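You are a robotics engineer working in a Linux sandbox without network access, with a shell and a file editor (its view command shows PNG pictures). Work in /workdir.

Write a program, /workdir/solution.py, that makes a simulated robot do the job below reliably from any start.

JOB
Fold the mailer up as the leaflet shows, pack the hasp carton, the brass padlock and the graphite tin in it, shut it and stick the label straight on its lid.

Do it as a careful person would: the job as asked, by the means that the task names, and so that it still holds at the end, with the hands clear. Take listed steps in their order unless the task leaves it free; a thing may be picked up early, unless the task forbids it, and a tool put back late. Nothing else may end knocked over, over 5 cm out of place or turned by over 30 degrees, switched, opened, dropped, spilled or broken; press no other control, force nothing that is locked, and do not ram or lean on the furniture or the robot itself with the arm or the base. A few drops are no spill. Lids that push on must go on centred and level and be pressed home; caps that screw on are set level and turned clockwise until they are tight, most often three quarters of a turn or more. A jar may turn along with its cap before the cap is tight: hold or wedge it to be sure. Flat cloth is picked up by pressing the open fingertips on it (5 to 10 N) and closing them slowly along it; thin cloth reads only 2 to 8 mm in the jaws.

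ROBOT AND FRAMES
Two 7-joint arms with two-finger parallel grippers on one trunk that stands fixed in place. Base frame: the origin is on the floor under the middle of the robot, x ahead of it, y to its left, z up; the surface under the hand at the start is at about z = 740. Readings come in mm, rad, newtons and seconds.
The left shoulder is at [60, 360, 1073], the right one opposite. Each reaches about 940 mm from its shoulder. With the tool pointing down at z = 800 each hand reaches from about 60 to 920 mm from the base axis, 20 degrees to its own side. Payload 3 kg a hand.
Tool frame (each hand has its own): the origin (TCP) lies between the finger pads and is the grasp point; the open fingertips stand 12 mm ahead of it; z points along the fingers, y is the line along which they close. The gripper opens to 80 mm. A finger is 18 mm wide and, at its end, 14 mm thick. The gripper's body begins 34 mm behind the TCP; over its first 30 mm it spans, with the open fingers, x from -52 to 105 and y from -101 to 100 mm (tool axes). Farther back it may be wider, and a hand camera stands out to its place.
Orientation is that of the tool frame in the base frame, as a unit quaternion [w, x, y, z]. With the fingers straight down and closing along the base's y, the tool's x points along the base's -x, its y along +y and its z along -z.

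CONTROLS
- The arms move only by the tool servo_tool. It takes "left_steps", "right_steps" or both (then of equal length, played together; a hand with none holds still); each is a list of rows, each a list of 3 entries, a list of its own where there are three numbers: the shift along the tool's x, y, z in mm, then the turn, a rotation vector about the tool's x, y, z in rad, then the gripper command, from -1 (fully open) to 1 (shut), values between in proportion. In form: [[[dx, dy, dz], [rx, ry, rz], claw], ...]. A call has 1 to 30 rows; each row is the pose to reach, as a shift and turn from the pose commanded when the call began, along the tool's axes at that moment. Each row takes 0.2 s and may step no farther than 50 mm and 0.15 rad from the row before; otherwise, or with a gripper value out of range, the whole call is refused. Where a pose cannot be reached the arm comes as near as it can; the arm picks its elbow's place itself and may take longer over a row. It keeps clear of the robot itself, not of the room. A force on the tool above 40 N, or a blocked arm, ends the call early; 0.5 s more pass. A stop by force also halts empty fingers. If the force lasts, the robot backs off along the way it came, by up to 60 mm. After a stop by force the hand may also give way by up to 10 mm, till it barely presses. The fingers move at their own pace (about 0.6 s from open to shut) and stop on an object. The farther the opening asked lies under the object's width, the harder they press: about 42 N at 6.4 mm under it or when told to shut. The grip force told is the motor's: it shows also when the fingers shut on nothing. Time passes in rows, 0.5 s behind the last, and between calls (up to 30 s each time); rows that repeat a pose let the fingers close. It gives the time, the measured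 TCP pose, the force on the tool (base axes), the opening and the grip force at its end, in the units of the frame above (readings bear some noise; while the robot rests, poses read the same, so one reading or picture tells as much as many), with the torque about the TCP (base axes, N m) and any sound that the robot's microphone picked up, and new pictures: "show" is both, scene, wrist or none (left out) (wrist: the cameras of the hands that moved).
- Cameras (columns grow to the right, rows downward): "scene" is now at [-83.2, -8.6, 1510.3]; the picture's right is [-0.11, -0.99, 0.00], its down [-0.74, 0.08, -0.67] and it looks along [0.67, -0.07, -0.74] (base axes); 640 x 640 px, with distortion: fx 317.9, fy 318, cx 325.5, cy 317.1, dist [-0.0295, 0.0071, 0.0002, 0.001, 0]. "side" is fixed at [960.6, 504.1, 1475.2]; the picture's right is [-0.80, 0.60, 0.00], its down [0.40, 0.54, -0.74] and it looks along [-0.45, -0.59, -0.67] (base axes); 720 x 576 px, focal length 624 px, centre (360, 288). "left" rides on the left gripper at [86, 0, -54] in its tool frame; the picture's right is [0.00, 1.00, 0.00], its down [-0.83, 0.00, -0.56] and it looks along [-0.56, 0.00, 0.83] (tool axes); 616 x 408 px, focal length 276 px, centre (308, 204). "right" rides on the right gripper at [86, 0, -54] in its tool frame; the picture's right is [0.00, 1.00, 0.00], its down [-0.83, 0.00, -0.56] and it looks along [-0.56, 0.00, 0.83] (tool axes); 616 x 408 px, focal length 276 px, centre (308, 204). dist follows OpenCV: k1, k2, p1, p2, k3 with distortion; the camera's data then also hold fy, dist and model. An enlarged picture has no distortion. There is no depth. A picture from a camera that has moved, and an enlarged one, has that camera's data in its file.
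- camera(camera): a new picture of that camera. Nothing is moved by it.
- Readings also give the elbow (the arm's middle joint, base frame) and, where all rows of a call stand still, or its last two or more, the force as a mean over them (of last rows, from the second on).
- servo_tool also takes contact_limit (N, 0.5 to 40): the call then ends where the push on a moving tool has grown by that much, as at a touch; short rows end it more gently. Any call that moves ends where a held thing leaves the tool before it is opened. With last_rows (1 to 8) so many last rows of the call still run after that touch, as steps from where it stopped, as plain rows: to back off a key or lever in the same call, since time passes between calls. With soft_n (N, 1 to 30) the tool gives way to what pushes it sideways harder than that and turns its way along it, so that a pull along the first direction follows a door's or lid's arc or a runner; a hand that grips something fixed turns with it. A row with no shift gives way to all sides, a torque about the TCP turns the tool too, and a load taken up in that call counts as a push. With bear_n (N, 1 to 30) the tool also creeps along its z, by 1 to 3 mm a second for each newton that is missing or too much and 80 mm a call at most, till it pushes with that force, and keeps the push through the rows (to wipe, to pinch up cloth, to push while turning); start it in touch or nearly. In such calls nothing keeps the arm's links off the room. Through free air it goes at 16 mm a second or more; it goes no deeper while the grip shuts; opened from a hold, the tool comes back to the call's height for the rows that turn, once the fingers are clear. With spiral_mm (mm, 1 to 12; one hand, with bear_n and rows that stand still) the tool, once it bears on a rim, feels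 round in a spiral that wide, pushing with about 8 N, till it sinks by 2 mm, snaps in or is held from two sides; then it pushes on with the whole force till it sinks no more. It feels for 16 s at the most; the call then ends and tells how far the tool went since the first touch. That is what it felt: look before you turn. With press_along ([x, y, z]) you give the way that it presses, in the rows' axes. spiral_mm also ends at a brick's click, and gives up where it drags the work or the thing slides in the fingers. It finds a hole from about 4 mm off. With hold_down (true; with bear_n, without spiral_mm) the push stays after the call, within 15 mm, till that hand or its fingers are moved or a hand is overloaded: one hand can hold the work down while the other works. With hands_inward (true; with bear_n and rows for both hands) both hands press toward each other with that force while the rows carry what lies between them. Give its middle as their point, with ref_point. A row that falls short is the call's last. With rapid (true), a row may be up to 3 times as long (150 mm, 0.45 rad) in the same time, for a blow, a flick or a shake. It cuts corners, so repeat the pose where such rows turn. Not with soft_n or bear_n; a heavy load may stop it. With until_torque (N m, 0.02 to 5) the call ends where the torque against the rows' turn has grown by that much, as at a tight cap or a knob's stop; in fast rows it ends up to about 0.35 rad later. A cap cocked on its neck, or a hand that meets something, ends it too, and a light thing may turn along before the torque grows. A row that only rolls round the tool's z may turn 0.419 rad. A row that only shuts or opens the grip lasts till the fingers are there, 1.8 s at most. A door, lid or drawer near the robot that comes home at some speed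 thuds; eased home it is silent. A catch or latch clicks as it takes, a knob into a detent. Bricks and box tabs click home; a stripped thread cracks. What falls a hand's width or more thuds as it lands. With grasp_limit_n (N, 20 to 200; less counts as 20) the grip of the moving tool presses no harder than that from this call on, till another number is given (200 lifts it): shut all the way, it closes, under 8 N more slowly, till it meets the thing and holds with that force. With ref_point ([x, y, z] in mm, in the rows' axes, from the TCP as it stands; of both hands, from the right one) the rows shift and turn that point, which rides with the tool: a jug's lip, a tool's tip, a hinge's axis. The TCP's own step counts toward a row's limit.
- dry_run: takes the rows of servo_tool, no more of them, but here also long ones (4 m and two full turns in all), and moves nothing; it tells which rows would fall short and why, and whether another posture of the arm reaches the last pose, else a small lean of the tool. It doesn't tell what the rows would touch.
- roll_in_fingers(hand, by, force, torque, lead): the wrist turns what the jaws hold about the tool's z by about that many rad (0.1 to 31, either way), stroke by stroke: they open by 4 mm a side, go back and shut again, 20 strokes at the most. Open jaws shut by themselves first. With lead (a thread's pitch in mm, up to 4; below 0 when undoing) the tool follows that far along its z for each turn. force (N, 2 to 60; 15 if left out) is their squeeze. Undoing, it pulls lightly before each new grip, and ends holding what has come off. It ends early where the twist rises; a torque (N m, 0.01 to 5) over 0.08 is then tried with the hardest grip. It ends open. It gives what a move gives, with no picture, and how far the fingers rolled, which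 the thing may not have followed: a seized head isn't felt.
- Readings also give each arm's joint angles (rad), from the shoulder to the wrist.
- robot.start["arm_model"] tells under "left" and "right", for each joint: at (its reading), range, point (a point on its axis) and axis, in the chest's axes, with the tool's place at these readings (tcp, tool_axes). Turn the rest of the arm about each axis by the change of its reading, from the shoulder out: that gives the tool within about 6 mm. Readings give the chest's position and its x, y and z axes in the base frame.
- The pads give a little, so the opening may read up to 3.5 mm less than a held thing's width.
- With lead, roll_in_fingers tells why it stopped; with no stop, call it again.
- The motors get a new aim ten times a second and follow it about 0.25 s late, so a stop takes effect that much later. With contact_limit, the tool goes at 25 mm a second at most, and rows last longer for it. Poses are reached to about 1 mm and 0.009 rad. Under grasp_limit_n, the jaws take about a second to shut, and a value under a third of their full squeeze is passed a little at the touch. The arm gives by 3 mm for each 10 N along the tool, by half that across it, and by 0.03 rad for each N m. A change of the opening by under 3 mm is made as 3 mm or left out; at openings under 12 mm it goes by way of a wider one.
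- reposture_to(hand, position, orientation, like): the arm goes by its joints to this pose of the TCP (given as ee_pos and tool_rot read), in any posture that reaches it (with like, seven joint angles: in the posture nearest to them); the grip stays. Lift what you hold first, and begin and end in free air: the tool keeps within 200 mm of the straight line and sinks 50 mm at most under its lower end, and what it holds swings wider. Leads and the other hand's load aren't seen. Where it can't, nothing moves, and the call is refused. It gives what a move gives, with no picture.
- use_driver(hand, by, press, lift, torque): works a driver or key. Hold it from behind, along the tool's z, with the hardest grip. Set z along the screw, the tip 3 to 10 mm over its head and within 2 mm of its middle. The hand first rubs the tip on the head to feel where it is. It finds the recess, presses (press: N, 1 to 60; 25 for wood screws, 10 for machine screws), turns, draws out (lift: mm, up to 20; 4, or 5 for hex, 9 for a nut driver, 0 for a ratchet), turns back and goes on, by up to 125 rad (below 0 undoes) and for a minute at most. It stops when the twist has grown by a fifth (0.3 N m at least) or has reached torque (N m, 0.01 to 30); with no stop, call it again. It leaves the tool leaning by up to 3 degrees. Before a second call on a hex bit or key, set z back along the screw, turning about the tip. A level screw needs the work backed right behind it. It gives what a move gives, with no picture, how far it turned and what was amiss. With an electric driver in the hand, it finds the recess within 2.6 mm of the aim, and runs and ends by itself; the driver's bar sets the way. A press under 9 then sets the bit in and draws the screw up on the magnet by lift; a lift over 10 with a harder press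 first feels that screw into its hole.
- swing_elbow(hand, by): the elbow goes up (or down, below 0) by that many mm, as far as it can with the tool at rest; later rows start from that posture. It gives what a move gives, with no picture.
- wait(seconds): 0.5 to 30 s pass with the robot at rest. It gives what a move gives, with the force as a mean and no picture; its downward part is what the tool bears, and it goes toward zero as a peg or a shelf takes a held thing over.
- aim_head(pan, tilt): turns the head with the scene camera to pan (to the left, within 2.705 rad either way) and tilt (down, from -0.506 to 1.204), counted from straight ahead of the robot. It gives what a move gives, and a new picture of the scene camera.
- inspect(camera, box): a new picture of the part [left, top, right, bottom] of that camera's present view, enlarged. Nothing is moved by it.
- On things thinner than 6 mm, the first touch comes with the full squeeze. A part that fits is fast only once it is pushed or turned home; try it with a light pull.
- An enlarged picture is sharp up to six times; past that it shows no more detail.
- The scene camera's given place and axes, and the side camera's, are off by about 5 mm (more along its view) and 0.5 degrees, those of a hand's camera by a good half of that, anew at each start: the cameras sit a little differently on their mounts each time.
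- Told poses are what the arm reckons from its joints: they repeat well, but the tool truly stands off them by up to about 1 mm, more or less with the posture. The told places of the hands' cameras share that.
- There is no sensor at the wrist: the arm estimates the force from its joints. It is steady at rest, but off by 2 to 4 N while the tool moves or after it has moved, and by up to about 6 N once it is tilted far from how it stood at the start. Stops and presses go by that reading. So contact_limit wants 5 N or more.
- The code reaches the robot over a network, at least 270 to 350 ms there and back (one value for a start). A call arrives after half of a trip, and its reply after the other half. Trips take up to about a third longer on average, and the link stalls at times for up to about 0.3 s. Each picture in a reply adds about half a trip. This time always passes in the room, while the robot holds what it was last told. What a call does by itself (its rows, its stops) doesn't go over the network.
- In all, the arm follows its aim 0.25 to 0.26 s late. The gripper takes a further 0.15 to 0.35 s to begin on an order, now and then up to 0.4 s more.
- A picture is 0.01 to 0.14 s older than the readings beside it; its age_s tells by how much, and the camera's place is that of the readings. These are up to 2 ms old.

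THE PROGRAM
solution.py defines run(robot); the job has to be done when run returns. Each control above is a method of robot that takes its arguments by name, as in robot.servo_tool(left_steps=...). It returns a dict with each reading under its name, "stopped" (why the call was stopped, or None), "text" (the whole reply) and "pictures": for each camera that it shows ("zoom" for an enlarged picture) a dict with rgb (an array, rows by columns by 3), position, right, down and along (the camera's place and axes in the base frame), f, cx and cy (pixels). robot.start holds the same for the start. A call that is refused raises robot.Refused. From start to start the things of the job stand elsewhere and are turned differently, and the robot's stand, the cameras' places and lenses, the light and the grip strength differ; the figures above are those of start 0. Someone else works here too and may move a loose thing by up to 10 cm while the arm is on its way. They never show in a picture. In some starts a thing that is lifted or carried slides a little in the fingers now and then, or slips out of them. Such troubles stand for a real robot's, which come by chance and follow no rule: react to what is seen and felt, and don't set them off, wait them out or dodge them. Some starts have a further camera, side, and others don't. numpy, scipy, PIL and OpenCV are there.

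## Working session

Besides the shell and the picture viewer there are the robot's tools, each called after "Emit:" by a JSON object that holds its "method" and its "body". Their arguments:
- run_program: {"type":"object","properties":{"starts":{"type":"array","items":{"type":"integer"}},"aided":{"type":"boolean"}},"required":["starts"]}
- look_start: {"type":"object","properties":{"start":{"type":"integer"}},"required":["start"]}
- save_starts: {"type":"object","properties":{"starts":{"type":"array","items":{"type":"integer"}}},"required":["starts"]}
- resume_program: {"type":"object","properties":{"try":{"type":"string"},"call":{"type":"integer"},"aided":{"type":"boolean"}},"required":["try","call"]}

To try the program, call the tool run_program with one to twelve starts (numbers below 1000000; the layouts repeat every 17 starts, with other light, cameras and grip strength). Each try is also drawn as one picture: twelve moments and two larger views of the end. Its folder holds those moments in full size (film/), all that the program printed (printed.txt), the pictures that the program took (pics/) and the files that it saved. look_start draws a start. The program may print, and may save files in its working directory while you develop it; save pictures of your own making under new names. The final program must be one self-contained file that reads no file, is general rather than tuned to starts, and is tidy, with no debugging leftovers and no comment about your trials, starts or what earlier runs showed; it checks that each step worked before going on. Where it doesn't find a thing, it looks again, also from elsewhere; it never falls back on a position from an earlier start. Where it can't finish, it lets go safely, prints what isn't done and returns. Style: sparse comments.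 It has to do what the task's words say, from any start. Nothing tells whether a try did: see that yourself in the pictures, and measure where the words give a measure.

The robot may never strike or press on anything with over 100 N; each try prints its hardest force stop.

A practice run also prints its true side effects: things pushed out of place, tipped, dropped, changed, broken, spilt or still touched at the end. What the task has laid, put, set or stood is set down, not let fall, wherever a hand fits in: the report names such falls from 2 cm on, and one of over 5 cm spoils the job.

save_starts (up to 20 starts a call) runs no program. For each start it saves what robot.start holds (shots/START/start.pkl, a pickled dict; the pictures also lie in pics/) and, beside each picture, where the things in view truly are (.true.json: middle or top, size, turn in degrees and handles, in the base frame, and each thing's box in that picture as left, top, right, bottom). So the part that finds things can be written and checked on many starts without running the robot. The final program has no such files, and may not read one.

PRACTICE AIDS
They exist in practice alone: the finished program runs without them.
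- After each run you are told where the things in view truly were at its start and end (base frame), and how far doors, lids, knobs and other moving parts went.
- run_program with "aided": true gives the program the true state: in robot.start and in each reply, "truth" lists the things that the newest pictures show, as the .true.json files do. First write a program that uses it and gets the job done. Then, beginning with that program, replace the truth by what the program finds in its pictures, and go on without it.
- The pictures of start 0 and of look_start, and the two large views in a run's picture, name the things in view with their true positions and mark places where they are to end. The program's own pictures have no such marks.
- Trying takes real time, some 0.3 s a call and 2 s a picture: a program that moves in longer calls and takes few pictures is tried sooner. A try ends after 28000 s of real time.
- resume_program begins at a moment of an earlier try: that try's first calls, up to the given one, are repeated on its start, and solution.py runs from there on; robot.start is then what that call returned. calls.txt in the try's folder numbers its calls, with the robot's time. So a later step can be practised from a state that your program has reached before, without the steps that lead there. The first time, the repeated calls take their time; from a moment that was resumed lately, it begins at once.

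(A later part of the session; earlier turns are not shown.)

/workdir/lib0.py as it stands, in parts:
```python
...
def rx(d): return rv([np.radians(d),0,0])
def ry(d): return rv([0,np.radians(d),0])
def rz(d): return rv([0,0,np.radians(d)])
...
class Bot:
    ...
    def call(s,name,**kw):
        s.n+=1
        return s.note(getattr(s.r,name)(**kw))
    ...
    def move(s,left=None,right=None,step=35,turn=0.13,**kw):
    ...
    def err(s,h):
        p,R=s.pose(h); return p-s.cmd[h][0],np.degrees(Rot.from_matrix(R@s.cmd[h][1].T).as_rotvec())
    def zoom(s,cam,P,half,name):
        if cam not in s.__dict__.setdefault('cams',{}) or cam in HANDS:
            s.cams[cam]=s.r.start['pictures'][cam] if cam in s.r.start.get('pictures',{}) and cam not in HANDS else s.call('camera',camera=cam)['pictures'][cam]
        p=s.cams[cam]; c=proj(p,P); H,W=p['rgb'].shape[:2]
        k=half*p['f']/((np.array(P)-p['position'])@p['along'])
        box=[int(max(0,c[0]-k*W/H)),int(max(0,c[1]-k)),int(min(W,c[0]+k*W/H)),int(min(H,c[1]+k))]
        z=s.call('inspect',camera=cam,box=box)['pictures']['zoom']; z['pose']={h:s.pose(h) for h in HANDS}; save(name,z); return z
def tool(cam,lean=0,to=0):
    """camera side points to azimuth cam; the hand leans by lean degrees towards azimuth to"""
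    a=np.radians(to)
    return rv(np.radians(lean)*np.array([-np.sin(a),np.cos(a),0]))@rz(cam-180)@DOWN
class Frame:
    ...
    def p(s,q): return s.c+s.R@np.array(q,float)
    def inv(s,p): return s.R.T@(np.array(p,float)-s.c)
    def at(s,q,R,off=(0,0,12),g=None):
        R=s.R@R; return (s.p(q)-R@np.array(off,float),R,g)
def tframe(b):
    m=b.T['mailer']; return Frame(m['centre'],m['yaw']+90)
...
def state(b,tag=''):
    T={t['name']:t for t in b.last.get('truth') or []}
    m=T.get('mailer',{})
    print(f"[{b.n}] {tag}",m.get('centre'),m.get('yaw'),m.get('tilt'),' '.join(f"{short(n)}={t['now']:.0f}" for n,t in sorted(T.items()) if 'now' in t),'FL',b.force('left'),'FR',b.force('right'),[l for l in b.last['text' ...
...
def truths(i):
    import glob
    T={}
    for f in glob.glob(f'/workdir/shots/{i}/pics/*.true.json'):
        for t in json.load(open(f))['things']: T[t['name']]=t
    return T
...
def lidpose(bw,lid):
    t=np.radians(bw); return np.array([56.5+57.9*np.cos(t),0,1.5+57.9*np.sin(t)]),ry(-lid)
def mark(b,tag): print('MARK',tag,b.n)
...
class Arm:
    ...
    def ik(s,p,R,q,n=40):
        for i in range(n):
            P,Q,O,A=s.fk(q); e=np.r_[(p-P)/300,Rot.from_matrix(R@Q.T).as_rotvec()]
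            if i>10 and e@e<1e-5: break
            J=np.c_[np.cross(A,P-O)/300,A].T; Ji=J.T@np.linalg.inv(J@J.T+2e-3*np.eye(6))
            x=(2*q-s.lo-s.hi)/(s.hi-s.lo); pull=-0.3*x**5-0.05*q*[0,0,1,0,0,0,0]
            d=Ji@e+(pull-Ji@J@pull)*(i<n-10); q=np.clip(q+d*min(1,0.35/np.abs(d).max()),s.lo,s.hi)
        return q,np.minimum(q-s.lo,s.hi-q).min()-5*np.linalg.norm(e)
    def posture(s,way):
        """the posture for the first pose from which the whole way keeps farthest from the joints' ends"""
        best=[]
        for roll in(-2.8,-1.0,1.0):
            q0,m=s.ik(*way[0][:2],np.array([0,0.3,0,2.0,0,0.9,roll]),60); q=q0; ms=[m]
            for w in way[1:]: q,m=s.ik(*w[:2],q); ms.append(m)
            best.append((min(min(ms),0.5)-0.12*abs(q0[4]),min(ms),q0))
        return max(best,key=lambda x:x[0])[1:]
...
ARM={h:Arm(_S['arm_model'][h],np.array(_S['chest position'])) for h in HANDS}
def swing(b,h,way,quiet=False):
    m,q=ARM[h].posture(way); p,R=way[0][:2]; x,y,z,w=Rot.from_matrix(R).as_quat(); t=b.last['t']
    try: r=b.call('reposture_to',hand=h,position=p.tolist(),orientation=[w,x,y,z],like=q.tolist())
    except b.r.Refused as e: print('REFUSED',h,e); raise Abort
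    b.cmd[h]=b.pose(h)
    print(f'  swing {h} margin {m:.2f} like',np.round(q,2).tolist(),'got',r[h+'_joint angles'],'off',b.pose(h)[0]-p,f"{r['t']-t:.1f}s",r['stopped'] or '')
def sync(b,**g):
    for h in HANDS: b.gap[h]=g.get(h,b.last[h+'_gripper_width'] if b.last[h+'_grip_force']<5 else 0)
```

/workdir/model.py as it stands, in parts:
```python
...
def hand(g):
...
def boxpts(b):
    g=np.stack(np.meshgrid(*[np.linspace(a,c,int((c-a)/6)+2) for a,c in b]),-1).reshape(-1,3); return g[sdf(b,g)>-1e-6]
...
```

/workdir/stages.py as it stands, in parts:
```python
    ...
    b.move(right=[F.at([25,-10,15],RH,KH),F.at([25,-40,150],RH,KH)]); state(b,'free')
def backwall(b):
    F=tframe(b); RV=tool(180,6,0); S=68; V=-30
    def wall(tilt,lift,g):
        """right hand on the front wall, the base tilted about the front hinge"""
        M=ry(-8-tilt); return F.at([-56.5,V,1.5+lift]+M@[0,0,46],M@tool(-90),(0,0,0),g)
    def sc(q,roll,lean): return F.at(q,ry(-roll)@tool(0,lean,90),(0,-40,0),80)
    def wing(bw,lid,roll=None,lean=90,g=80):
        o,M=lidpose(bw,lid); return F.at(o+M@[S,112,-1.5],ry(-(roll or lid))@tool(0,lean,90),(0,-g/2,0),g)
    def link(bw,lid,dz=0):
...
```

Emit:
{"method": "run_program", "body": {"starts": [16], "aided": true}}

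```text
start 16: the program ran to its end; ended at 59 s after 21 calls; force stops 1, the hardest at 40 N; side effects: lo box front is still touched; picture: runs/025_start16/film.png
truly, at the start (base frame, mm): mailer middle [541.0, -78.0, 741.0], turned -81.0 degrees; hasp carton middle [680.0, 253.0, 757.0], turned -69.0 degrees; mailer inside top [545.0, -78.0, 743.0], turned -81.0 degrees; brass padlock middle [613.0, 232.0, 757.0], turned 12.0 degrees; graphite tin middle [749.0, 275.0, 757.0], turned -72.0 degrees; label middle [675.0, -374.0, 816.0], turned -122.0 degrees; mailer right back ear middle [641.0, -179.0, 741.0], turned to 0.0 degrees (shut 90.0, open 0.0); mailer right lid wing middle [725.0, -155.0, 741.0], turned to 0.0 degrees (shut 90.0, open 0.0); mailer right wall top middle [564.0, -231.0, 741.0], turned to 0.0 degrees (shut 90.0, open 0.0); mailer right outer wall middle [559.0, -199.0, 741.0], turned to -0.0 degrees (shut 90.0, open 0.0); mailer right inner wall middle [569.0, -263.0, 741.0], turned to 0.0 degrees (shut 90.0, open 0.0); mailer back wall middle [625.0, -65.0, 741.0], turned to -0.0 degrees (shut 90.0, open 0.0); label feeder middle [725.0, -405.0, 777.0], turned -122.0 degrees; order board middle [680.0, 253.0, 744.0], turned -72.0 degrees; mailer lid middle [708.0, -53.0, 741.0], turned to -0.0 degrees (shut 90.0, open 0.0); mailer right front ear middle [475.0, -204.0, 741.0], turned to -0.0 degrees (shut 90.0, open 0.0)
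truly, at the end (base frame, mm): mailer middle [498.0, -77.0, 742.0], turned -90.0 degrees; hasp carton middle [680.0, 253.0, 757.0], turned -69.0 degrees; mailer inside top [502.0, -77.0, 743.0], turned -90.0 degrees; brass padlock middle [613.0, 232.0, 757.0], turned 12.0 degrees; graphite tin middle [749.0, 275.0, 757.0], turned -72.0 degrees; label middle [675.0, -374.0, 816.0], turned -122.0 degrees; mailer front wall middle [432.0, -76.0, 769.0], turned to 71.2 degrees (shut 90.0, open 0.0); mailer left lid wing middle [669.0, 26.0, 742.0], turned to 0.0 degrees (shut 90.0, open 0.0); mailer right front ear middle [432.0, -191.0, 768.0], turned to -1.1 degrees (shut 90.0, open 0.0); mailer left back ear middle [583.0, 38.0, 742.0], turned to 0.0 degrees (shut 90.0, open 0.0); mailer right outer wall middle [498.0, -199.0, 742.0], turned to 0.2 degrees (shut 90.0, open 0.0); mailer left front ear middle [433.0, 38.0, 768.0], turned to -0.2 degrees (shut 90.0, open 0.0); mailer right wall top middle [498.0, -231.0, 742.0], turned to -0.0 degrees (shut 90.0, open 0.0); mailer lid middle [668.0, -77.0, 742.0], turned to 0.0 degrees (shut 90.0, open 0.0); mailer back wall middle [584.0, -77.0, 742.0], turned to -0.0 degrees (shut 90.0, open 0.0); mailer left outer wall middle [499.0, 46.0, 742.0], turned to 0.1 degrees (shut 90.0, open 0.0)
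truly, parts that move: mailer right back ear turns from 90 (shut) to 0 (open) degrees: 0 at the start, 0 to 0 on the way, 0 at the end; mailer right lid wing turns from 90 (shut) to 0 (open) degrees: 0 at the start, 0 to 0 on the way, 0 at the end; mailer right wall top turns from 90 (shut) to 0 (open) degrees: 0 at the start, 0 to 0 on the way, -0 at the end; mailer right outer wall turns from 90 (shut) to 0 (open) degrees: -0 at the start, -0 to 0.8 on the way, 0.2 at the end; mailer right inner wall turns from 90 (shut) to 0 (open) degrees: 0 at the start, 0 to 0 on the way, 0 at the end; mailer back wall turns from 90 (shut) to 0 (open) degrees: -0 at the start, -0 to 3.7 on the way, -0 at the end; mailer lid turns from 90 (shut) to 0 (open) degrees: -0 at the start, -0 to -0 on the way, 0 at the end; mailer right front ear turns from 90 (shut) to 0 (open) degrees: -0 at the start, -3.3 to -0 on the way, -1.1 at the end
```

```bash
cd /workdir; ./lg 025; tail -5 runs/025_start16/calls.txt | cut -c1-200
```

```text
[1] down [541, -78, 741] -81 0 FL [ 1. -0.4 0.7] FR [-3. -0.3 2.3] 
[2] pushed [497, -77, 742] -90 0 FL [1.1 0. 0.1] FR [-1. 0.3 -1.2] 
[3] [497, -77, 742] -90 0 FL [-0.3 0. -0.6] FR [-0.1 0. -0.1] 
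MARK aligned 3
 swing right margin 0.90 like [0.22, 0.62, 0.25, 1.71, 0.15, 1.46, 0.4] got [0.222, 0.625, 0.246, 1.709, 0.152, 1.461, 0.4] off [-0.5 0.2 -0.1] 3.2s 
 swing left margin 0.28 like [-0.49, -0.18, 1.14, 2.75, -1.68, 0.21, -0.83] got [-0.424, -0.157, 1.07, 2.752, -1.682, 0.23, -0.841] off [ 0.3 0.1 -0.3] 3.3s 
[7] hold [497, -77, 741] -90 0 FL [ 1.8 1.4 -0.6] FR [-6.3 -4.1 17.3] 
[8] under [497, -77, 741] -90 0 FL [0.2 1. 0. ] FR [-6.4 -4.1 17.8] 
[9] up [500, -77, 745] -90 4 BW=4 FW=43 LOW=1 ROW=1 FL [-2.8 0.9 -3.5] FR [ 0.7 -4. 19.5] 
[10] th85 [500, -77, 741] -90 0 FW=79 LFE=1 LOW=1 ROW=1 FL [-3.7 -0.1 -1.2] FR [ 2. -3.1 14.6] 
[11] th115 [500, -77, 741] -90 0 FW=109 LFE=1 LOW=1 ROW=1 FL [-3.7 0.5 0.2] FR [ 1.8 -3.9 14.5] 
[12] th135 [500, -77, 741] -90 0 FW=131 FL [-1.9 0.8 4.1] FR [ 2. -3.6 14.5] 
[13] th143 [500, -77, 741] -90 0 FW=136 RFE=-2 FL [-4.9 2.2 10.1] FR [ 2.6 -3.1 13.8] 
[14] [500, -77, 741] -90 0 FW=136 LFE=-1 RFE=-3 FL [-4.2 2.5 10.4] FR [ 2.1 -3.4 14.4] 
[15] rel [500, -77, 741] -90 0 FW=80 RFE=-1 FL [-1.1 1. 0.4] FR [ 2. -3.6 14.3] 
[16] free [500, -77, 742] -90 0 FW=80 RFE=-1 FL [-1. 0.6 0. ] FR [-0.9 -0.6 -0.8] 
MARK front 16
 swing right margin 0.41 like [0.29, -0.02, 0.3, 2.62, -0.17, 0.43, -0.82] got [0.246, -0.023, 0.349, 2.623, -0.18, 0.428, -0.815] off [0.2 0. 0.6] 2.6s 
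 swing left margin 0.72 like [0.04, 0.35, 0.34, 2.16, 2.02, 0.59, 1.24] got [0.019, 0.351, 0.363, 2.155, 2.016, 0.581, 1.241] off [ 0.2 -0.4 -0.2] 6.3s 
[20] pinched [499, -76, 742] -90 0 FW=82 RFE=-1 FL [2.5 0.4 0.3] FR [ 0. -1.4 -0.1] 
 stopped: stopped in row 5 (right hand): the force on the tool passed its limit at 40 N (the readings are from after the
[21] ABORT [499, -77, 742] -90 0 FW=71 RFE=-1 FL [ 1.4 -0.6 0.3] FR [-1. -0.4 0.7] 
17 46.9 s reposture_to
18 53.2 s reposture_to
19 55.2 s servo_tool
20 57.0 s servo_tool
21 58.9 s servo_tool
```

View /workdir/runs/025_start16/film.png

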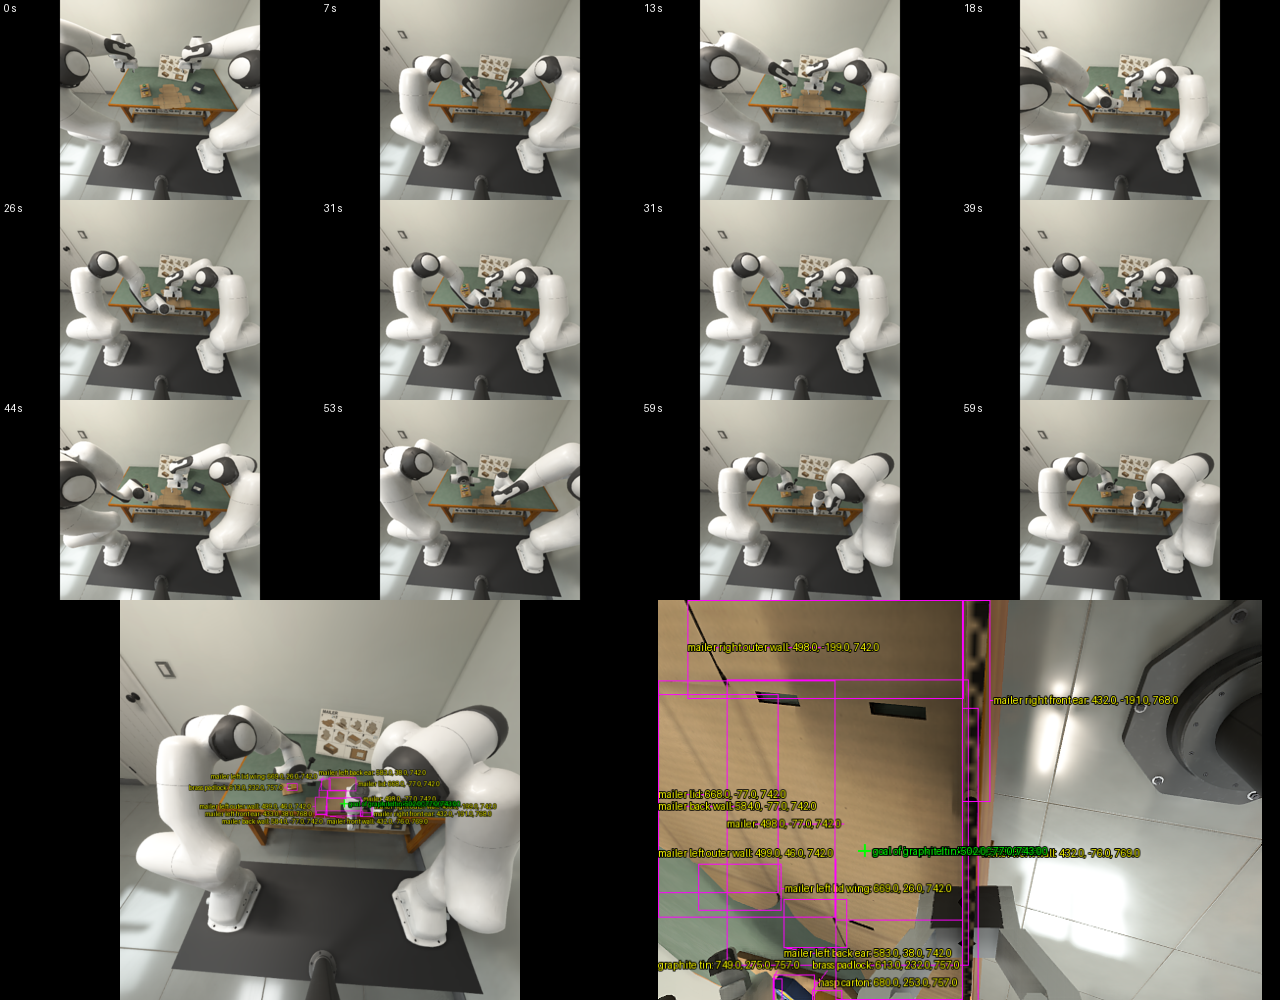

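```bash
cd /workdir; cat > solution.py <<'E'
import sys; sys.path.insert(0,'/workdir')
from stages import *
@dev
def run(b):
    sync(b); F=tframe(b); V=-30; state(b); print(b.last['right_gripper_width'],b.last['right_grip_force'])
    def wall(tilt,lift,g):
        M=ry(-8-tilt); return F.at([-56.5,V,1.5+lift]+M@[0,0,46],M@tool(-90),(0,0,0),g)
    for t in range(0,40,3):
        try: b.move(right=[wall(t,min(t/4,3),0)])
        except Abort: print(b.last['text']); 
        state(b,f't{t}'); print(b.err('right'),b.last['right_wrist_torque'],b.last['right_gripper_width'],b.last['right_joint angles'])
    b.zoom('side',F.p([0,0,30]),200,'s2')
E
```

```text
(no output)
```

Emit:
{"method": "resume_program", "body": {"try": "025_start16", "call": 20, "aided": true}}

```text
start 16: the program ran to its end; ended at 73 s after 16 calls; force stops 0; side effects: lo box front is still touched; picture: runs/026_start16/film.png
truly, at the start (base frame, mm): mailer middle [541.0, -78.0, 741.0], turned -81.0 degrees; hasp carton middle [680.0, 253.0, 757.0], turned -69.0 degrees; mailer inside top [545.0, -78.0, 743.0], turned -81.0 degrees; brass padlock middle [613.0, 232.0, 757.0], turned 12.0 degrees; graphite tin middle [749.0, 275.0, 757.0], turned -72.0 degrees; label middle [675.0, -374.0, 816.0], turned -122.0 degrees; mailer right back ear middle [641.0, -179.0, 741.0], turned to 0.0 degrees (shut 90.0, open 0.0); mailer right lid wing middle [725.0, -155.0, 741.0], turned to 0.0 degrees (shut 90.0, open 0.0); mailer right wall top middle [564.0, -231.0, 741.0], turned to 0.0 degrees (shut 90.0, open 0.0); mailer right outer wall middle [559.0, -199.0, 741.0], turned to -0.0 degrees (shut 90.0, open 0.0); mailer right inner wall middle [569.0, -263.0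, 741.0], turned to 0.0 degrees (shut 90.0, open 0.0); mailer back wall middle [625.0, -65.0, 741.0], turned to -0.0 degrees (shut 90.0, open 0.0); label feeder middle [725.0, -405.0, 777.0], turned -122.0 degrees; order board middle [680.0, 253.0, 744.0], turned -72.0 degrees; mailer lid middle [708.0, -53.0, 741.0], turned to -0.0 degrees (shut 90.0, open 0.0); mailer right front ear middle [475.0, -204.0, 741.0], turned to -0.0 degrees (shut 90.0, open 0.0)
truly, at the end (base frame, mm): mailer middle [499.0, -75.0, 746.0], turned -90.0 degrees; hasp carton middle [680.0, 253.0, 757.0], turned -69.0 degrees; mailer inside top [503.0, -75.0, 747.0], turned -90.0 degrees; brass padlock middle [613.0, 232.0, 757.0], turned 12.0 degrees; graphite tin middle [749.0, 275.0, 757.0], turned -72.0 degrees; label middle [675.0, -374.0, 816.0], turned -122.0 degrees; mailer front wall middle [422.0, -75.0, 764.0], turned to 45.6 degrees (shut 90.0, open 0.0); mailer left lid wing middle [670.0, 26.0, 751.0], turned to 0.2 degrees (shut 90.0, open 0.0); mailer right front ear middle [421.0, -190.0, 763.0], turned to -1.1 degrees (shut 90.0, open 0.0); mailer left back ear middle [584.0, 39.0, 749.0], turned to 0.2 degrees (shut 90.0, open 0.0); mailer right outer wall middle [498.0, -198.0, 746.0], turned to 0.3 degrees (shut 90.0, open 0.0); mailer left front ear middle [423.0, 40.0, 763.0], turned to -0.2 degrees (shut 90.0, open 0.0); mailer lid middle [668.0, -77.0, 751.0], turned to 0.1 degrees (shut 90.0, open 0.0); mailer right wall top middle [497.0, -230.0, 746.0], turned to -0.0 degrees (shut 90.0, open 0.0); mailer back wall middle [584.0, -76.0, 749.0], turned to -0.1 degrees (shut 90.0, open 0.0); mailer left outer wall middle [500.0, 47.0, 746.0], turned to 0.2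 degrees (shut 90.0, open 0.0)
truly, parts that move: mailer right back ear turns from 90 (shut) to 0 (open) degrees: 0 at the start, 0 to 0 on the way, 0 at the end; mailer right lid wing turns from 90 (shut) to 0 (open) degrees: 0 at the start, 0 to 0 on the way, 0 at the end; mailer right wall top turns from 90 (shut) to 0 (open) degrees: 0 at the start, 0 to 0 on the way, -0 at the end; mailer right outer wall turns from 90 (shut) to 0 (open) degrees: -0 at the start, -0 to 0.8 on the way, 0.3 at the end; mailer right inner wall turns from 90 (shut) to 0 (open) degrees: 0 at the start, 0 to 0 on the way, 0 at the end; mailer back wall turns from 90 (shut) to 0 (open) degrees: -0 at the start, -0.1 to 3.7 on the way, -0.1 at the end; mailer lid turns from 90 (shut) to 0 (open) degrees: -0 at the start, -0 to 0.3 on the way, 0.1 at the end; mailer right front ear turns from 90 (shut) to 0 (open) degrees: -0 at the start, -3.3 to -0 on the way, -1.1 at the end
```

```bash
cd /workdir; ./lg; cat runs/026*/printed.txt | tail
```

```text
[0] [499, -76, 742] -90 0 FW=82 RFE=-1 FL [2.5 0.4 0.3] FR [ 0. -1.4 -0.1] 
2.6 43.1
[1] t0 [499, -75, 742] -90 0 FW=82 RFE=-1 FL [2.5 0.3 0.2] FR [-0.6 -0.1 -0.7] 
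(([ 0.1, 0.4, -0.3]), ([ 0. , 0.1, -0.2])) [-0.03, 0.04, -0.17] 2.6 [0.435, 0.356, 0.072, 2.548, -0.663, 0.148, -0.415]
[2] t3 [499, -75, 742] -90 0 FW=79 RFE=-1 FL [2.5 0.5 0.3] FR [-1.4 1.1 -0.5] 
(([-0. , 0.3, -0.1]), ([ 0.1, 0. , -0.2])) [-0.09, -0.07, -0.12] 2.6 [0.578, 0.354, -0.079, 2.559, -0.805, 0.089, -0.264]
[3] t6 [499, -75, 743] -90 1 FW=76 RFE=-1 FL [1.8 0.4 0.1] FR [-0.6 0.6 0.8] 
(([ 0.9, 0.1, -0.2]), ([ 0.2, 0.2, -0.3])) [0, -0.08, -0.09] 2.6 [0.744, 0.365, -0.251, 2.555, -0.96, 0.035, -0.091]
[4] t9 [499, -75, 743] -90 1 FW=72 RFE=-1 FL [1.6 0.9 0.9] FR [-0.7 0.1 -1.5] 
(([ 0.2, 0.2, -0. ]), ([ 0.1, -0. , -0.3])) [0.02, -0.02, -0.19] 2.6 [0.97, 0.398, -0.482, 2.541, -1.159, -0.033, 0.143]
[5] t12 [498, -75, 744] -90 1 FW=70 RFE=-1 FL [2.8 0.4 0.3] FR [-0.9 -0.3 -1.5] 
(([ 0. , 0.2, -0. ]), ([0.1, 0. , 0.1])) [0.19, -0.01, 0.07] 2.6 [1.288, 0.494, -0.785, 2.529, -1.265, -0.152, 0.328]
[6] t15 [499, -76, 744] -90 1 FW=67 RFE=-1 FL [ 1.6 0.4 -0.9] FR [-0.5 0. -0.1] 
(([0.4, 0.4, 0.2]), ([0.1, 0.1, 0. ])) [0.01, 0.11, -0.08] 2.6 [1.59, 0.709, -1.063, 2.527, -1.255, -0.354, 0.471]
[7] t18 [498, -76, 744] -90 1 FW=64 RFE=-1 FL [1.7 0. 1.3] FR [-1.6 0.4 -1.2] 
(([-0.5, 0.2, 0.4]), ([ 0.4, 0. , -0.1])) [0.07, -0.04, 0.04] 2.6 [1.717, 0.831, -1.141, 2.578, -1.084, -0.454, 0.412]
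[8] t21 [499, -75, 744] -90 1 FW=61 RFE=-1 FL [2.3 1.6 1.8] FR [-1.4 0.4 -0.9] 
(([ 0.5, 0.9, -0.2]), ([ 0.4, 0.1, -0.1])) [-0.01, 0.05, 0.09] 2.6 [1.796, 0.922, -1.171, 2.611, -0.965, -0.51, 0.386]
[9] t24 [499, -76, 744] -90 1 FW=58 RFE=-1 FL [2. 0.9 0.5] FR [-0.8 0.6 -1.2] 
(([0.8, 0.1, 0.4]), ([-0.1, 0.1, -0.1])) [-0.01, 0, 0.11] 2.6 [1.855, 0.97, -1.173, 2.649, -0.834, -0.524, 0.326]
[10] t27 [499, -76, 744] -90 1 FW=55 RFE=-1 FL [0.9 0.7 0.8] FR [-0.6 0.4 -1.2] 
(([0.5, 0.3, 0.2]), ([-0.1, 0.2, -0.1])) [-0.04, -0.01, 0.05] 2.6 [1.908, 1.031, -1.168, 2.677, -0.723, -0.553, 0.302]
[11] t30 [499, -75, 744] -90 1 FW=52 RFE=-1 FL [1. 0.8 0.2] FR [ 0.1 0.7 -0.9] 
(([0.5, 0.5, 0.2]), ([ 0.3, 0.1, -0.1])) [0.05, 0.15, 0.14] 2.6 [1.955, 1.079, -1.141, 2.707, -0.583, -0.571, 0.257]
[12] t33 [499, -76, 744] -90 0 FW=49 RFE=-1 FL [0.6 0.2 1. ] FR [-0.7 0. -1.5] 
(([ 0.3, 0.2, -0.4]), ([ 0.3, 0.2, -0.2])) [0.14, 0.03, 0.22] 2.6 [1.988, 1.107, -1.103, 2.731, -0.44, -0.572, 0.194]
[13] t36 [498, -76, 744] -90 0 FW=47 RFE=-1 FL [0.9 0.6 0.6] FR [-0.7 0.5 -1.3] 
(([-0. , 0.4, -0.2]), ([ 0.1, 0.2, -0.2])) [0.14, 0.06, 0.13] 2.6 [2.018, 1.127, -1.054, 2.751, -0.278, -0.569, 0.115]
[14] t39 [499, -75, 746] -90 2 FW=46 RFE=-1 FL [0.8 0.7 0.5] FR [-0.2 1.2 -0.8] 
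(([0.4, 0.7, 0.1]), ([ 0.4, 0.3, -0.2])) [0.08, 0.06, 0.05] 2.6 [2.035, 1.145, -0.997, 2.759, -0.108, -0.572, 0.031]
```

```bash
cd /workdir
cat > tmp/t1.py <<'E'
import sys; sys.path.insert(0,'/workdir')
from lib0 import *
np.set_printoptions(precision=2,suppress=True,linewidth=200)
E=[347,391,332,343,389,332,401,382,336,341,445,390,285,382,341,339,419]
for i in range(17):
    T=truths(i); m=T['mailer']; F=Frame([E[i]+78,m['centre'][1]],0)
    bd=T['order board']; fd=T['label feeder']
    out=[]
    for h,s in(('right',-1),('left',1)):
        w=F.at([-56.5,55*s,50],tool(90*s,10,90*s),(0,0,0))
        mg,q=ARM[h].posture([w]); out.append(f'{h} m={mg:.2f} {q}')
    print(i,F.c[:2],'x0',m['centre'][0],'yaw',m['yaw']+90,'board',F.inv(bd['centre'])[:2],bd['yaw'],'feed',F.inv(fd['centre'])[:2],fd['yaw'],'|',out[0])
print(ARM['right'].lo,ARM['right'].hi)
E
python3 tmp/t1.py; ./lg 022
```

```text
[1] down [541, -78, 741] -81 0 FL [ 1. -0.4 0.7] FR [-3. -0.3 2.3] 
[2] pushed [482, -78, 742] -90 0 FL [1. 0.6 1. ] FR [-1.3 0.2 -0.9] 
[3] [482, -78, 742] -90 0 FL [-0.1 0.5 0. ] FR [ 0.2 -0.6 -0.1] 
MARK aligned 3
[0.047, 0.684, 0.367, 1.986, 2.187, 0.592, 0.944]
[6] see [480, -77, 756] -90 18 FW=-2 FL [2.3 0.1 0.1] FR [-0.8 -1.7 1.5] 
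[7] under [480, -77, 756] -90 17 BW=-1 FW=-2 FL [1.3 0.3 0.1] FR [-1.3 -0.9 1.1] 
[9] off [476, -78, 747] -90 7 BW=11 FW=-2 LLW=8 L=6 FL [ 1.4 -0.1 -1.2] FR [-2.1 -2.5 8.9] 
[10] hold [477, -78, 742] -90 1 BW=19 FW=-2 LLW=12 L=9 FL [ 1.2 -0.5 -1.7] FR [ 0.4 -2.6 14.9] 
[11] scoop [477, -77, 742] -90 0 BW=43 FW=-2 LLW=6 L=10 FL [ 2.5 -1.8 -0.4] FR [-0.2 -2.3 15.2] 
[-0.11, 0.773, 0.377, 1.99, 1.621, 1.271, 0.908]
[13] pinch [477, -77, 742] -90 0 BW=43 FW=-2 L=10 FL [ 0.4 -1.4 1.5] FR [ 0.5 -1.7 14.2] 
4.6 9.1
[14] link60 [477, -77, 741] -90 0 BW=55 FW=-2 L=15 FL [ 2.7 -0.1 0.1] FR [ 0.1 -1.6 12.9] 
(([ 0.1, -0.5, 0.8]), ([-0. , 0.1, 0.2]))
[15] link80 [477, -77, 741] -90 0 BW=72 FW=-2 L=6 FL [ 7. -0.3 4.2] FR [ 0.6 -1.4 12. ] 
(([ 1.2, -0.2, 2.2]), ([-0.1, -0.5, 0.2]))
[16] link95 [477, -77, 741] -90 0 BW=86 FW=-2 LLW=1 L=-2 FL [7.2 0.3 9.8] FR [ 0.6 -1.5 12. ] 
(([ 2.1, -0.4, 4.5]), ([-0.1, -1. , 0.2]))
[17] link105 [477, -77, 741] -90 0 BW=94 FW=-2 LLW=1 L=-9 FL [ 7.5 0.1 15.9] FR [ 0.4 -1.8 12.3] 
(([ 2.7, -0.3, 5.9]), ([-0. , -1.1, 0.3]))
[18] left alone [476, -77, 742] -90 0 BW=94 LLW=1 L=-9 FL [ 7.3 2.7 16.2] FR [-0.5 1.5 0.8] 
[19] link115 [476, -77, 742] -90 0 BW=104 LLW=1 L=-13 FL [ 4.4 2.7 21.2] FR [-0.1 0.7 0.2] 
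(([2.2, 0.1, 7.8]), ([-0.5, -1.2, -0.1]))
[20] link125 [476, -77, 742] -90 0 BW=116 L=-17 FL [-0.2 3.8 27.4] FR [-0.8 0.3 0.3] 
(([ 0.3, -0.5, 8.3]), ([-0.3, -1. , 0. ]))
[21] link132 [481, -80, 743] -89 1 BW=128 LBE=-1 LLW=-1 LOW=1 L=-24 FL [-2.7 1.6 19.9] FR [-0.4 0.4 0.1] 
(([-1.7, -1.1, 5.8]), ([-0.8, -1. , -0.2]))
[22] link138 [481, -80, 743] -89 1 BW=135 LBE=-1 LLW=-1 LOW=1 L=-27 FL [-4.8 1.3 17.8] FR [-0.5 0.4 -0.3] 
(([-1.4, -1.6, 5.7]), ([-0.5, -0.6, -0.3]))
[23] link142 [482, -80, 743] -89 1 BW=138 LBE=-4 LLW=-1 LOW=1 L=-27 FL [-3.3 1. 21.1] FR [-0.3 0.5 -0.1] 
(([-1.7, -1.6, 6.2]), ([-0.6, -1.2, -0.1]))
[25] [483, -80, 743] -89 1 BW=140 LBE=-7 LLW=-1 LOW=1 L=-28 FL [-1.8 0.1 17.1] FR [-0.4 0.5 -0.1] 
[26] back [482, -78, 743] -90 1 BW=82 LBE=-1 LOW=1 L=-14 FL [ 3.7 -0.6 5.1] FR [-0.7 0.5 -0.3] 
[27] free [481, -78, 741] -90 0 LBE=-1 LOW=1 L=-12 FL [2.4 0. 1.5] FR [-1. 0.3 -1.5] 
MARK back 28Traceback (most recent call last):
  File "/workdir/tmp/t1.py", line 7, in <module>
    bd=T['order board']; fd=T['label feeder']
                            ~^^^^^^^^^^^^^^^^
KeyError: 'label feeder'
```

```bash
cd /workdir; sed -i "s/fd=T\['label feeder'\]/fd=T.get('label feeder',T.get('label',dict(centre=[0,0,0],yaw=0)))/" tmp/t1.py; python3 tmp/t1.py
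```

```text
0 [425. -24.] x0 459.0 yaw 19.0 board [119. 317.] -87.0 feed [ 135. -347.] -105.0 | right m=0.33 [ 0.19  0.32  0.46  2.71 -0.04  0.04 -0.91]Traceback (most recent call last):
  File "/workdir/tmp/t1.py", line 7, in <module>
    bd=T['order board']; fd=T.get('label feeder',T.get('label',dict(centre=[0,0,0],yaw=0)))
       ~^^^^^^^^^^^^^^^
KeyError: 'order board'
```

```bash
cd /workdir; sed -i "s/bd=T\['order board'\]/bd=T.get('order board',dict(centre=[0,0,0],yaw=0))/" tmp/t1.py; python3 tmp/t1.py
```

```text
0 [425. -24.] x0 459.0 yaw 19.0 board [119. 317.] -87.0 feed [ 135. -347.] -105.0 | right m=0.33 [ 0.19  0.32  0.46  2.71 -0.04  0.04 -0.91]
1 [469.  39.] x0 511.0 yaw 23.0 board [-469.  -39.] 0 feed [ 196. -309.] -83.0 | right m=0.56 [ 0.46  0.41  0.29  2.47  0.11  0.16 -0.97]
2 [410. -60.] x0 496.0 yaw 14.0 board [182. 295.] 80.0 feed [ 108. -410.] -71.0 | right m=0.23 [ 0.12  0.28  0.54  2.8   0.23 -0.   -1.16]
3 [421. -64.] x0 504.0 yaw 1.0 board [157. 275.] -102.0 feed [ 199. -327.] -58.0 | right m=0.25 [ 0.09  0.28  0.53  2.79  0.18  0.01 -1.15]
4 [467. -49.] x0 526.0 yaw -27.0 board [116. 338.] -89.0 feed [ 100. -312.] -115.0 | right m=0.39 [ 0.07  0.35  0.47  2.65 -0.07  0.09 -0.99]
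5 [410. -32.] x0 451.0 yaw 3.0 board [132. 317.] -89.0 feed [  97. -306.] -109.0 | right m=0.28 [ 0.21  0.3   0.48  2.76  0.07  0.01 -0.98]
6 [ 479. -155.] x0 514.0 yaw 22.0 board [145. 305.] -96.0 feed [  44. -365.] -101.0 | right m=0.28 [-0.21  0.29  0.55  2.75  0.2   0.09 -1.45]
7 [ 460. -132.] x0 540.0 yaw -10.0 board [ 97. 336.] 61.0 feed [ 191. -272.] -118.0 | right m=0.26 [-0.14  0.28  0.56  2.78  0.23  0.06 -1.41]
8 [414. -55.] x0 445.0 yaw 12.0 board [132. 294.] -91.0 feed [  64. -348.] -116.0 | right m=0.25 [ 0.14  0.28  0.52  2.79  0.19  0.   -1.13]
9 [ 419. -142.] x0 503.0 yaw -20.0 board [-419.  142.] 0 feed [ 170. -356.] -121.0 | right m=0.23 [ 0.32  0.2   0.3   2.81  1.08  0.09 -2.02]
10 [ 523. -125.] x0 574.0 yaw 29.0 board [-523.  125.] 0 feed [  95. -308.] -67.0 | right m=0.44 [-0.17  0.37  0.5   2.6  -0.05  0.16 -1.23]
11 [ 468. -133.] x0 522.0 yaw -23.0 board [121. 335.] -97.0 feed [ 143. -334.] -108.0 | right m=0.27 [-0.15  0.29  0.55  2.76  0.19  0.07 -1.38]
12 [ 363. -176.] x0 456.0 yaw -29.0 board [ 91. 373.] 93.0 feed [ 155. -313.] -102.0 | right m=0.13 [ 0.47  0.12  0.22  2.91  1.54  0.11 -2.41]
13 [460. -19.] x0 498.0 yaw 12.0 board [129. 337.] -97.0 feed [ 208. -231.] -124.0 | right m=0.42 [ 0.14  0.37  0.45  2.61 -0.14  0.1  -0.87]
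14 [ 419. -208.] x0 462.0 yaw 13.0 board [120. 344.] -94.0 feed [ 193. -280.] -78.0 | right m=0.18 [ 0.23  0.15  0.22  2.86  1.15  0.14 -2.26]
15 [417. -25.] x0 500.0 yaw -10.0 board [152. 275.] 76.0 feed [  53. -356.] -125.0 | right m=0.31 [ 0.21  0.31  0.47  2.73 -0.    0.03 -0.92]
16 [497. -78.] x0 541.0 yaw 9.0 board [183. 331.] -72.0 feed [ 228. -327.] -122.0 | right m=0.42 [-0.03  0.37  0.48  2.61 -0.06  0.13 -1.1 ]
[-2.86 -1.73 -2.86  0.1  -2.86 -0.58 -3.65] [2.86 1.73 2.86 3.04 2.86 3.12 2.08]
```

```bash
cd /workdir; cat >> lib0.py <<'E'
def rolled(F,roll,lift=0,v=None):
    """frame F rolled about a line along u on the table; positive lifts the left side"""
    G=Frame(F.c,F.yaw); o=np.array([0,-140*np.sign(roll) if v is None else v,0]); M=rx(roll)
    G.c=F.p(o-M@o+[0,0,lift]); G.R=F.R@M; return G
def lowest(w):
    import model
    return min((model.boxpts(b)@w[1].T+w[0])[:,2].min() for b in model.hand(w[2] or 0).values())-740
E
python3 - <<'E'
import re
s=open('/workdir/stages.py').read()
s=s[:s.index('def backwall')]+'''def grip(F,v,g,lean=0,dz=0,th=90,cam=None):
    """a hand on the front wall"""
    M=ry(th-90); return F.at([-56.5,v,1.5+dz]+M@[0,0,47],M@tool(cam or 90*np.sign(v),lean,90),(0,0,0),g)
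def wing(F,bw,lid,g=0,out=0,dz=0):
    o,M=lidpose(bw,lid); return F.at(o+M@[66,112+out,0]+[0,0,dz],M@tool(0,90,90),(0,0,0),g)
BACK=((28,0,0),(27,10,16),(25,22,30),(20,42,48),(12,62,60),(5,80,66),(0,98,72))
def backwall(b):
    F=tframe(b); hold=lambda G,g=0,dz=0:grip(G,-28,g,15,dz,88); G=rolled(F,28)
    swing(b,'right',[hold(F,60,110),hold(F),hold(G)])
    swing(b,'left',[wing(G,0,0,80,90),wing(G,0,0)]+[wing(rolled(F,r),bw,l) for r,bw,l in BACK[2::2]]+[wing(F,138,100)])
    b.move(right=[hold(F,60,30),hold(F,60)]); b.move(right=[hold(F)]); state(b,'pinched')
    b.move(right=[hold(rolled(F,r)) for r in(7,14,21,28)]); state(b,'rolled'); print(b.last['right_joint angles'])
    b.move(left=[wing(G,0,0,80)]); b.zoom('side',F.p([60,0,60]),230,'s1')
    b.move(left=[wing(G,0,0)]); state(b,'wing'); print(b.last['left_gripper_width'])
    for r,bw,l in BACK[1:]:
        G=rolled(F,r,1); b.move(left=[wing(G,bw,l)],right=[hold(G)],step=200,turn=9) if 0 else None
    pts=np.array(BACK,float)
    for a,c in zip(pts,pts[1:]):
        ks=[a+(c-a)*t for t in(1/3,2/3,1)]
        b.move(left=[wing(rolled(F,r,1),bw,l) for r,bw,l in ks],right=[hold(rolled(F,r,1)) for r,bw,l in ks],turn=0.149,step=49); state(b,f'link{c[1]}')
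    b.move(left=[wing(F,102,74,dz=-2)],right=[hold(F)]); b.move(right=[hold(F,40)]); b.move(right=[hold(F,40,30),F.at([-110,-60,130],tool(-90),g=60)]); state(b,'alone')
    for bw,lid in((115,85),(128,95),(138,102),(142,104)):
        b.move(left=[wing(F,bw,lid,dz=-2)],step=6,turn=0.08); state(b,f'link{bw}'); print(b.err('left'))
    b.zoom('side',F.p([0,0,30]),200,'s2')
    b.call('wait',seconds=4); state(b)
    b.move(left=[wing(F,*a) for a in((125,95),(110,85),(95,75),(85,68))],step=10,turn=0.08); state(b,'back')
    b.move(right=[grip(F,-68,50,0,30),grip(F,-68,50)]); b.move(right=[grip(F,-68,0)]); state(b,'held')
    b.move(left=[wing(F,85,68,60)]); b.move(left=[wing(F,85,68,60,50),wing(F,85,68,60,70,60)]); state(b,'free')
    b.zoom('side',F.p([0,0,30]),200,'s3')
'''
s=s.replace('''    for r,bw,l in BACK[1:]:
        G=rolled(F,r,1); b.move(left=[wing(G,bw,l)],right=[hold(G)],step=200,turn=9) if 0 else None
''','')
open('/workdir/stages.py','w').write(s)
E
cat > tmp/t1.py <<'E'
import sys; sys.path.insert(0,'/workdir')
from stages import *
F=Frame([500,-77],0)
for r,bw,l in BACK+((0,115,85),(0,138,102)): print(r,bw,l,lowest(wing(rolled(F,r),bw,l)))
print(ARM['left'].posture([wing(rolled(F,28),0,0,80,90)]+[wing(rolled(F,r),bw,l) for r,bw,l in BACK]+[wing(F,138,100)]))
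print(ARM['right'].posture([grip(rolled(F,r),-28,0,15,0,88) for r in (0,28)]))
E
python3 tmp/t1.py
cat > solution.py <<'E'
import sys; sys.path.insert(0,'/workdir')
from stages import *
@dev
def run(b):
    sync(b); backwall(b); mark(b,'back')
E
```

```text
28 0 0 46.415581467301536
27 10 16 64.68240278988037
25 22 30 83.0043311860004
20 42 48 103.55175409853257
12 62 60 99.65855405351374
5 80 66 78.5057393801643
0 98 72 61.83983380172242
0 115 85 66.00452030225802
0 138 102 49.362671320460436
(np.float64(-1.590700214819388), array([ 0.5,  0.6, -0.3,  1.8,  1.5,  1.2,  2.1]))
(np.float64(0.38178252384427624), array([ 0.7,  0.4, -0.1,  2.4, -0.4,  0.5, -0.6]))
```

```bash
cd /workdir; cat > tmp/t1.py <<'E'
import sys; sys.path.insert(0,'/workdir')
from stages import *
def wing(F,bw,lid,a):
    o,M=lidpose(bw,lid); return F.at(o+M@[66,112,0],M@rz(a)@tool(0,90,90),(0,0,0),0)
for c in([500,-77],[520,-200],[480,30]):
  F=Frame(c,0)
  for a in(-25,0,25):
    for e0 in(0,15,25):
        path=[(28,0,e0),(25,22,30),(20,42,48),(12,62,60),(5,80,66),(0,98,72),(0,138,100)]
        way=[wing(rolled(F,r),bw,l,a) for r,bw,l in path]
        q=np.array([0.05,0.68,0.37,2,1.8,1.0,1.5]); ms=[]
        for w in way: q,m=ARM['left'].ik(*w[:2],q,60); ms.append(m); q0=q if len(ms)==1 else q0
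        print(c,a,e0,np.round(ms,2).tolist(),q0,[int(lowest(w)) for w in way])
E
python3 tmp/t1.py
```

```text
[500, -77] -25 0 [-2.69, -0.43, 0.27, 0.63, 0.9, 1.0, 0.72] [ 0.6  1.1 -0.5  1.2  1.5  1.7  2.1] [40, 92, 116, 114, 98, 85, 73]
[500, -77] -25 15 [-1.65, -0.43, 0.27, 0.63, 0.9, 1.0, 0.72] [ 0.7  1.  -0.6  1.3  1.5  1.7  2.1] [66, 92, 116, 114, 98, 85, 73]
[500, -77] -25 25 [-0.93, -0.43, 0.27, 0.63, 0.9, 1.0, 0.72] [ 0.7  1.  -0.6  1.3  1.4  1.6  2.1] [80, 92, 116, 114, 98, 85, 73]
[500, -77] 0 0 [-1.59, 0.19, 0.59, 0.95, 1.04, 0.99, 0.8] [ 0.4  0.8 -0.1  1.7  1.5  1.   2.1] [46, 83, 103, 99, 78, 61, 50]
[500, -77] 0 15 [-0.4, 0.19, 0.59, 0.95, 1.04, 0.99, 0.8] [ 0.4  0.7 -0.1  1.7  1.5  1.   2.1] [59, 83, 103, 99, 78, 61, 50]
[500, -77] 0 25 [0.07, 0.19, 0.59, 0.95, 1.04, 0.99, 0.8] [0.3 0.7 0.1 1.7 1.4 0.9 2. ] [71, 83, 103, 99, 78, 61, 50]
[500, -77] 25 0 [0.3, 0.78, 0.91, 0.94, 0.85, 0.78, 0.77] [-0.   0.8  0.6  1.8  2.   0.4  1.8] [40, 72, 85, 68, 26, -6, -20]
[500, -77] 25 15 [0.52, 0.76, 0.89, 0.95, 0.86, 0.78, 0.77] [0.  0.7 0.5 1.8 2.  0.6 1.6] [51, 72, 85, 68, 26, -6, -20]
[500, -77] 25 25 [0.67, 0.76, 0.89, 0.95, 0.86, 0.78, 0.77] [0.  0.7 0.4 1.8 2.  0.7 1.4] [61, 72, 85, 68, 26, -6, -20]
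[520, -200] -25 0 [-4.2, -1.76, 0.05, 0.45, 0.74, 1.01, 0.88] [ 0.5  1.3 -0.3  0.7  1.5  1.5  2.1] [40, 92, 116, 114, 98, 85, 73]
[520, -200] -25 15 [-3.21, -1.76, 0.05, 0.45, 0.74, 1.01, 0.88] [ 0.6  1.3 -0.4  0.7  1.4  1.5  2.1] [66, 92, 116, 114, 98, 85, 73]
[520, -200] -25 25 [-2.42, -1.76, 0.05, 0.45, 0.74, 1.01, 0.88] [ 0.7  1.2 -0.5  0.8  1.4  1.5  2.1] [80, 92, 116, 114, 98, 85, 73]
[520, -200] 0 0 [-2.51, 0.02, 0.45, 0.86, 0.93, 0.9, 0.94] [ 0.6  1.  -0.1  1.3  1.5  0.9  2.1] [46, 83, 103, 99, 78, 61, 50]
[520, -200] 0 15 [-1.33, 0.02, 0.45, 0.86, 0.93, 0.9, 0.94] [ 0.6  0.9 -0.1  1.3  1.5  0.9  2.1] [59, 83, 103, 99, 78, 61, 50]
[520, -200] 0 25 [-0.52, 0.02, 0.45, 0.86, 0.93, 0.9, 0.94] [ 0.6  0.9 -0.1  1.4  1.5  0.9  2.1] [71, 83, 103, 99, 78, 61, 50]
[520, -200] 25 0 [0.24, 0.76, 0.79, 0.76, 0.7, 0.65, 0.66] [0.2 1.  0.7 1.4 1.9 0.2 1.8] [40, 72, 85, 68, 26, -6, -20]
[520, -200] 25 15 [0.49, 0.76, 0.81, 0.77, 0.71, 0.65, 0.67] [0.2 1.  0.5 1.4 2.  0.4 1.6] [51, 72, 85, 68, 26, -6, -20]
[520, -200] 25 25 [0.63, 0.75, 0.82, 0.78, 0.71, 0.65, 0.67] [0.2 0.9 0.5 1.5 2.  0.5 1.4] [61, 72, 85, 68, 26, -6, -20]
[480, 30] -25 0 [-1.81, 0.09, 0.43, 0.76, 0.96, 0.86, 0.56] [ 0.6  1.  -0.7  1.4  1.5  1.8  2.1] [40, 92, 116, 114, 98, 85, 73]
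[480, 30] -25 15 [-0.75, 0.09, 0.43, 0.76, 0.96, 0.86, 0.56] [ 0.7  0.9 -0.7  1.5  1.4  1.7  2.1] [66, 92, 116, 114, 98, 85, 73]
[480, 30] -25 25 [-0.09, 0.08, 0.42, 0.76, 0.96, 0.86, 0.56] [ 0.6  0.8 -0.6  1.6  1.3  1.6  2.1] [80, 92, 116, 114, 98, 85, 73]
[480, 30] 0 0 [-1.02, 0.3, 0.67, 0.95, 0.9, 0.87, 0.69] [ 0.4  0.7 -0.2  1.9  1.5  1.2  2.1] [46, 83, 103, 99, 78, 61, 50]
[480, 30] 0 15 [0.02, 0.29, 0.67, 0.95, 0.9, 0.87, 0.69] [0.1 0.6 0.1 1.9 1.4 1.  2.1] [59, 83, 103, 99, 78, 61, 50]
[480, 30] 0 25 [0.18, 0.29, 0.67, 0.95, 0.9, 0.87, 0.69] [0.1 0.6 0.1 1.9 1.4 1.  1.9] [71, 83, 103, 99, 78, 61, 50]
[480, 30] 25 0 [0.26, 0.74, 0.91, 0.89, 0.9, 0.85, 0.83] [-0.1  0.6  0.4  2.   1.9  0.6  1.8] [40, 72, 85, 68, 26, -6, -20]
[480, 30] 25 15 [0.5, 0.73, 0.91, 0.89, 0.9, 0.86, 0.83] [-0.1  0.6  0.4  2.   1.9  0.8  1.6] [51, 72, 85, 68, 26, -6, -20]
[480, 30] 25 25 [0.65, 0.73, 0.91, 0.89, 0.9, 0.86, 0.83] [-0.1  0.6  0.3  2.1  1.9  0.9  1.4] [61, 72, 85, 68, 26, -6, -20]
```

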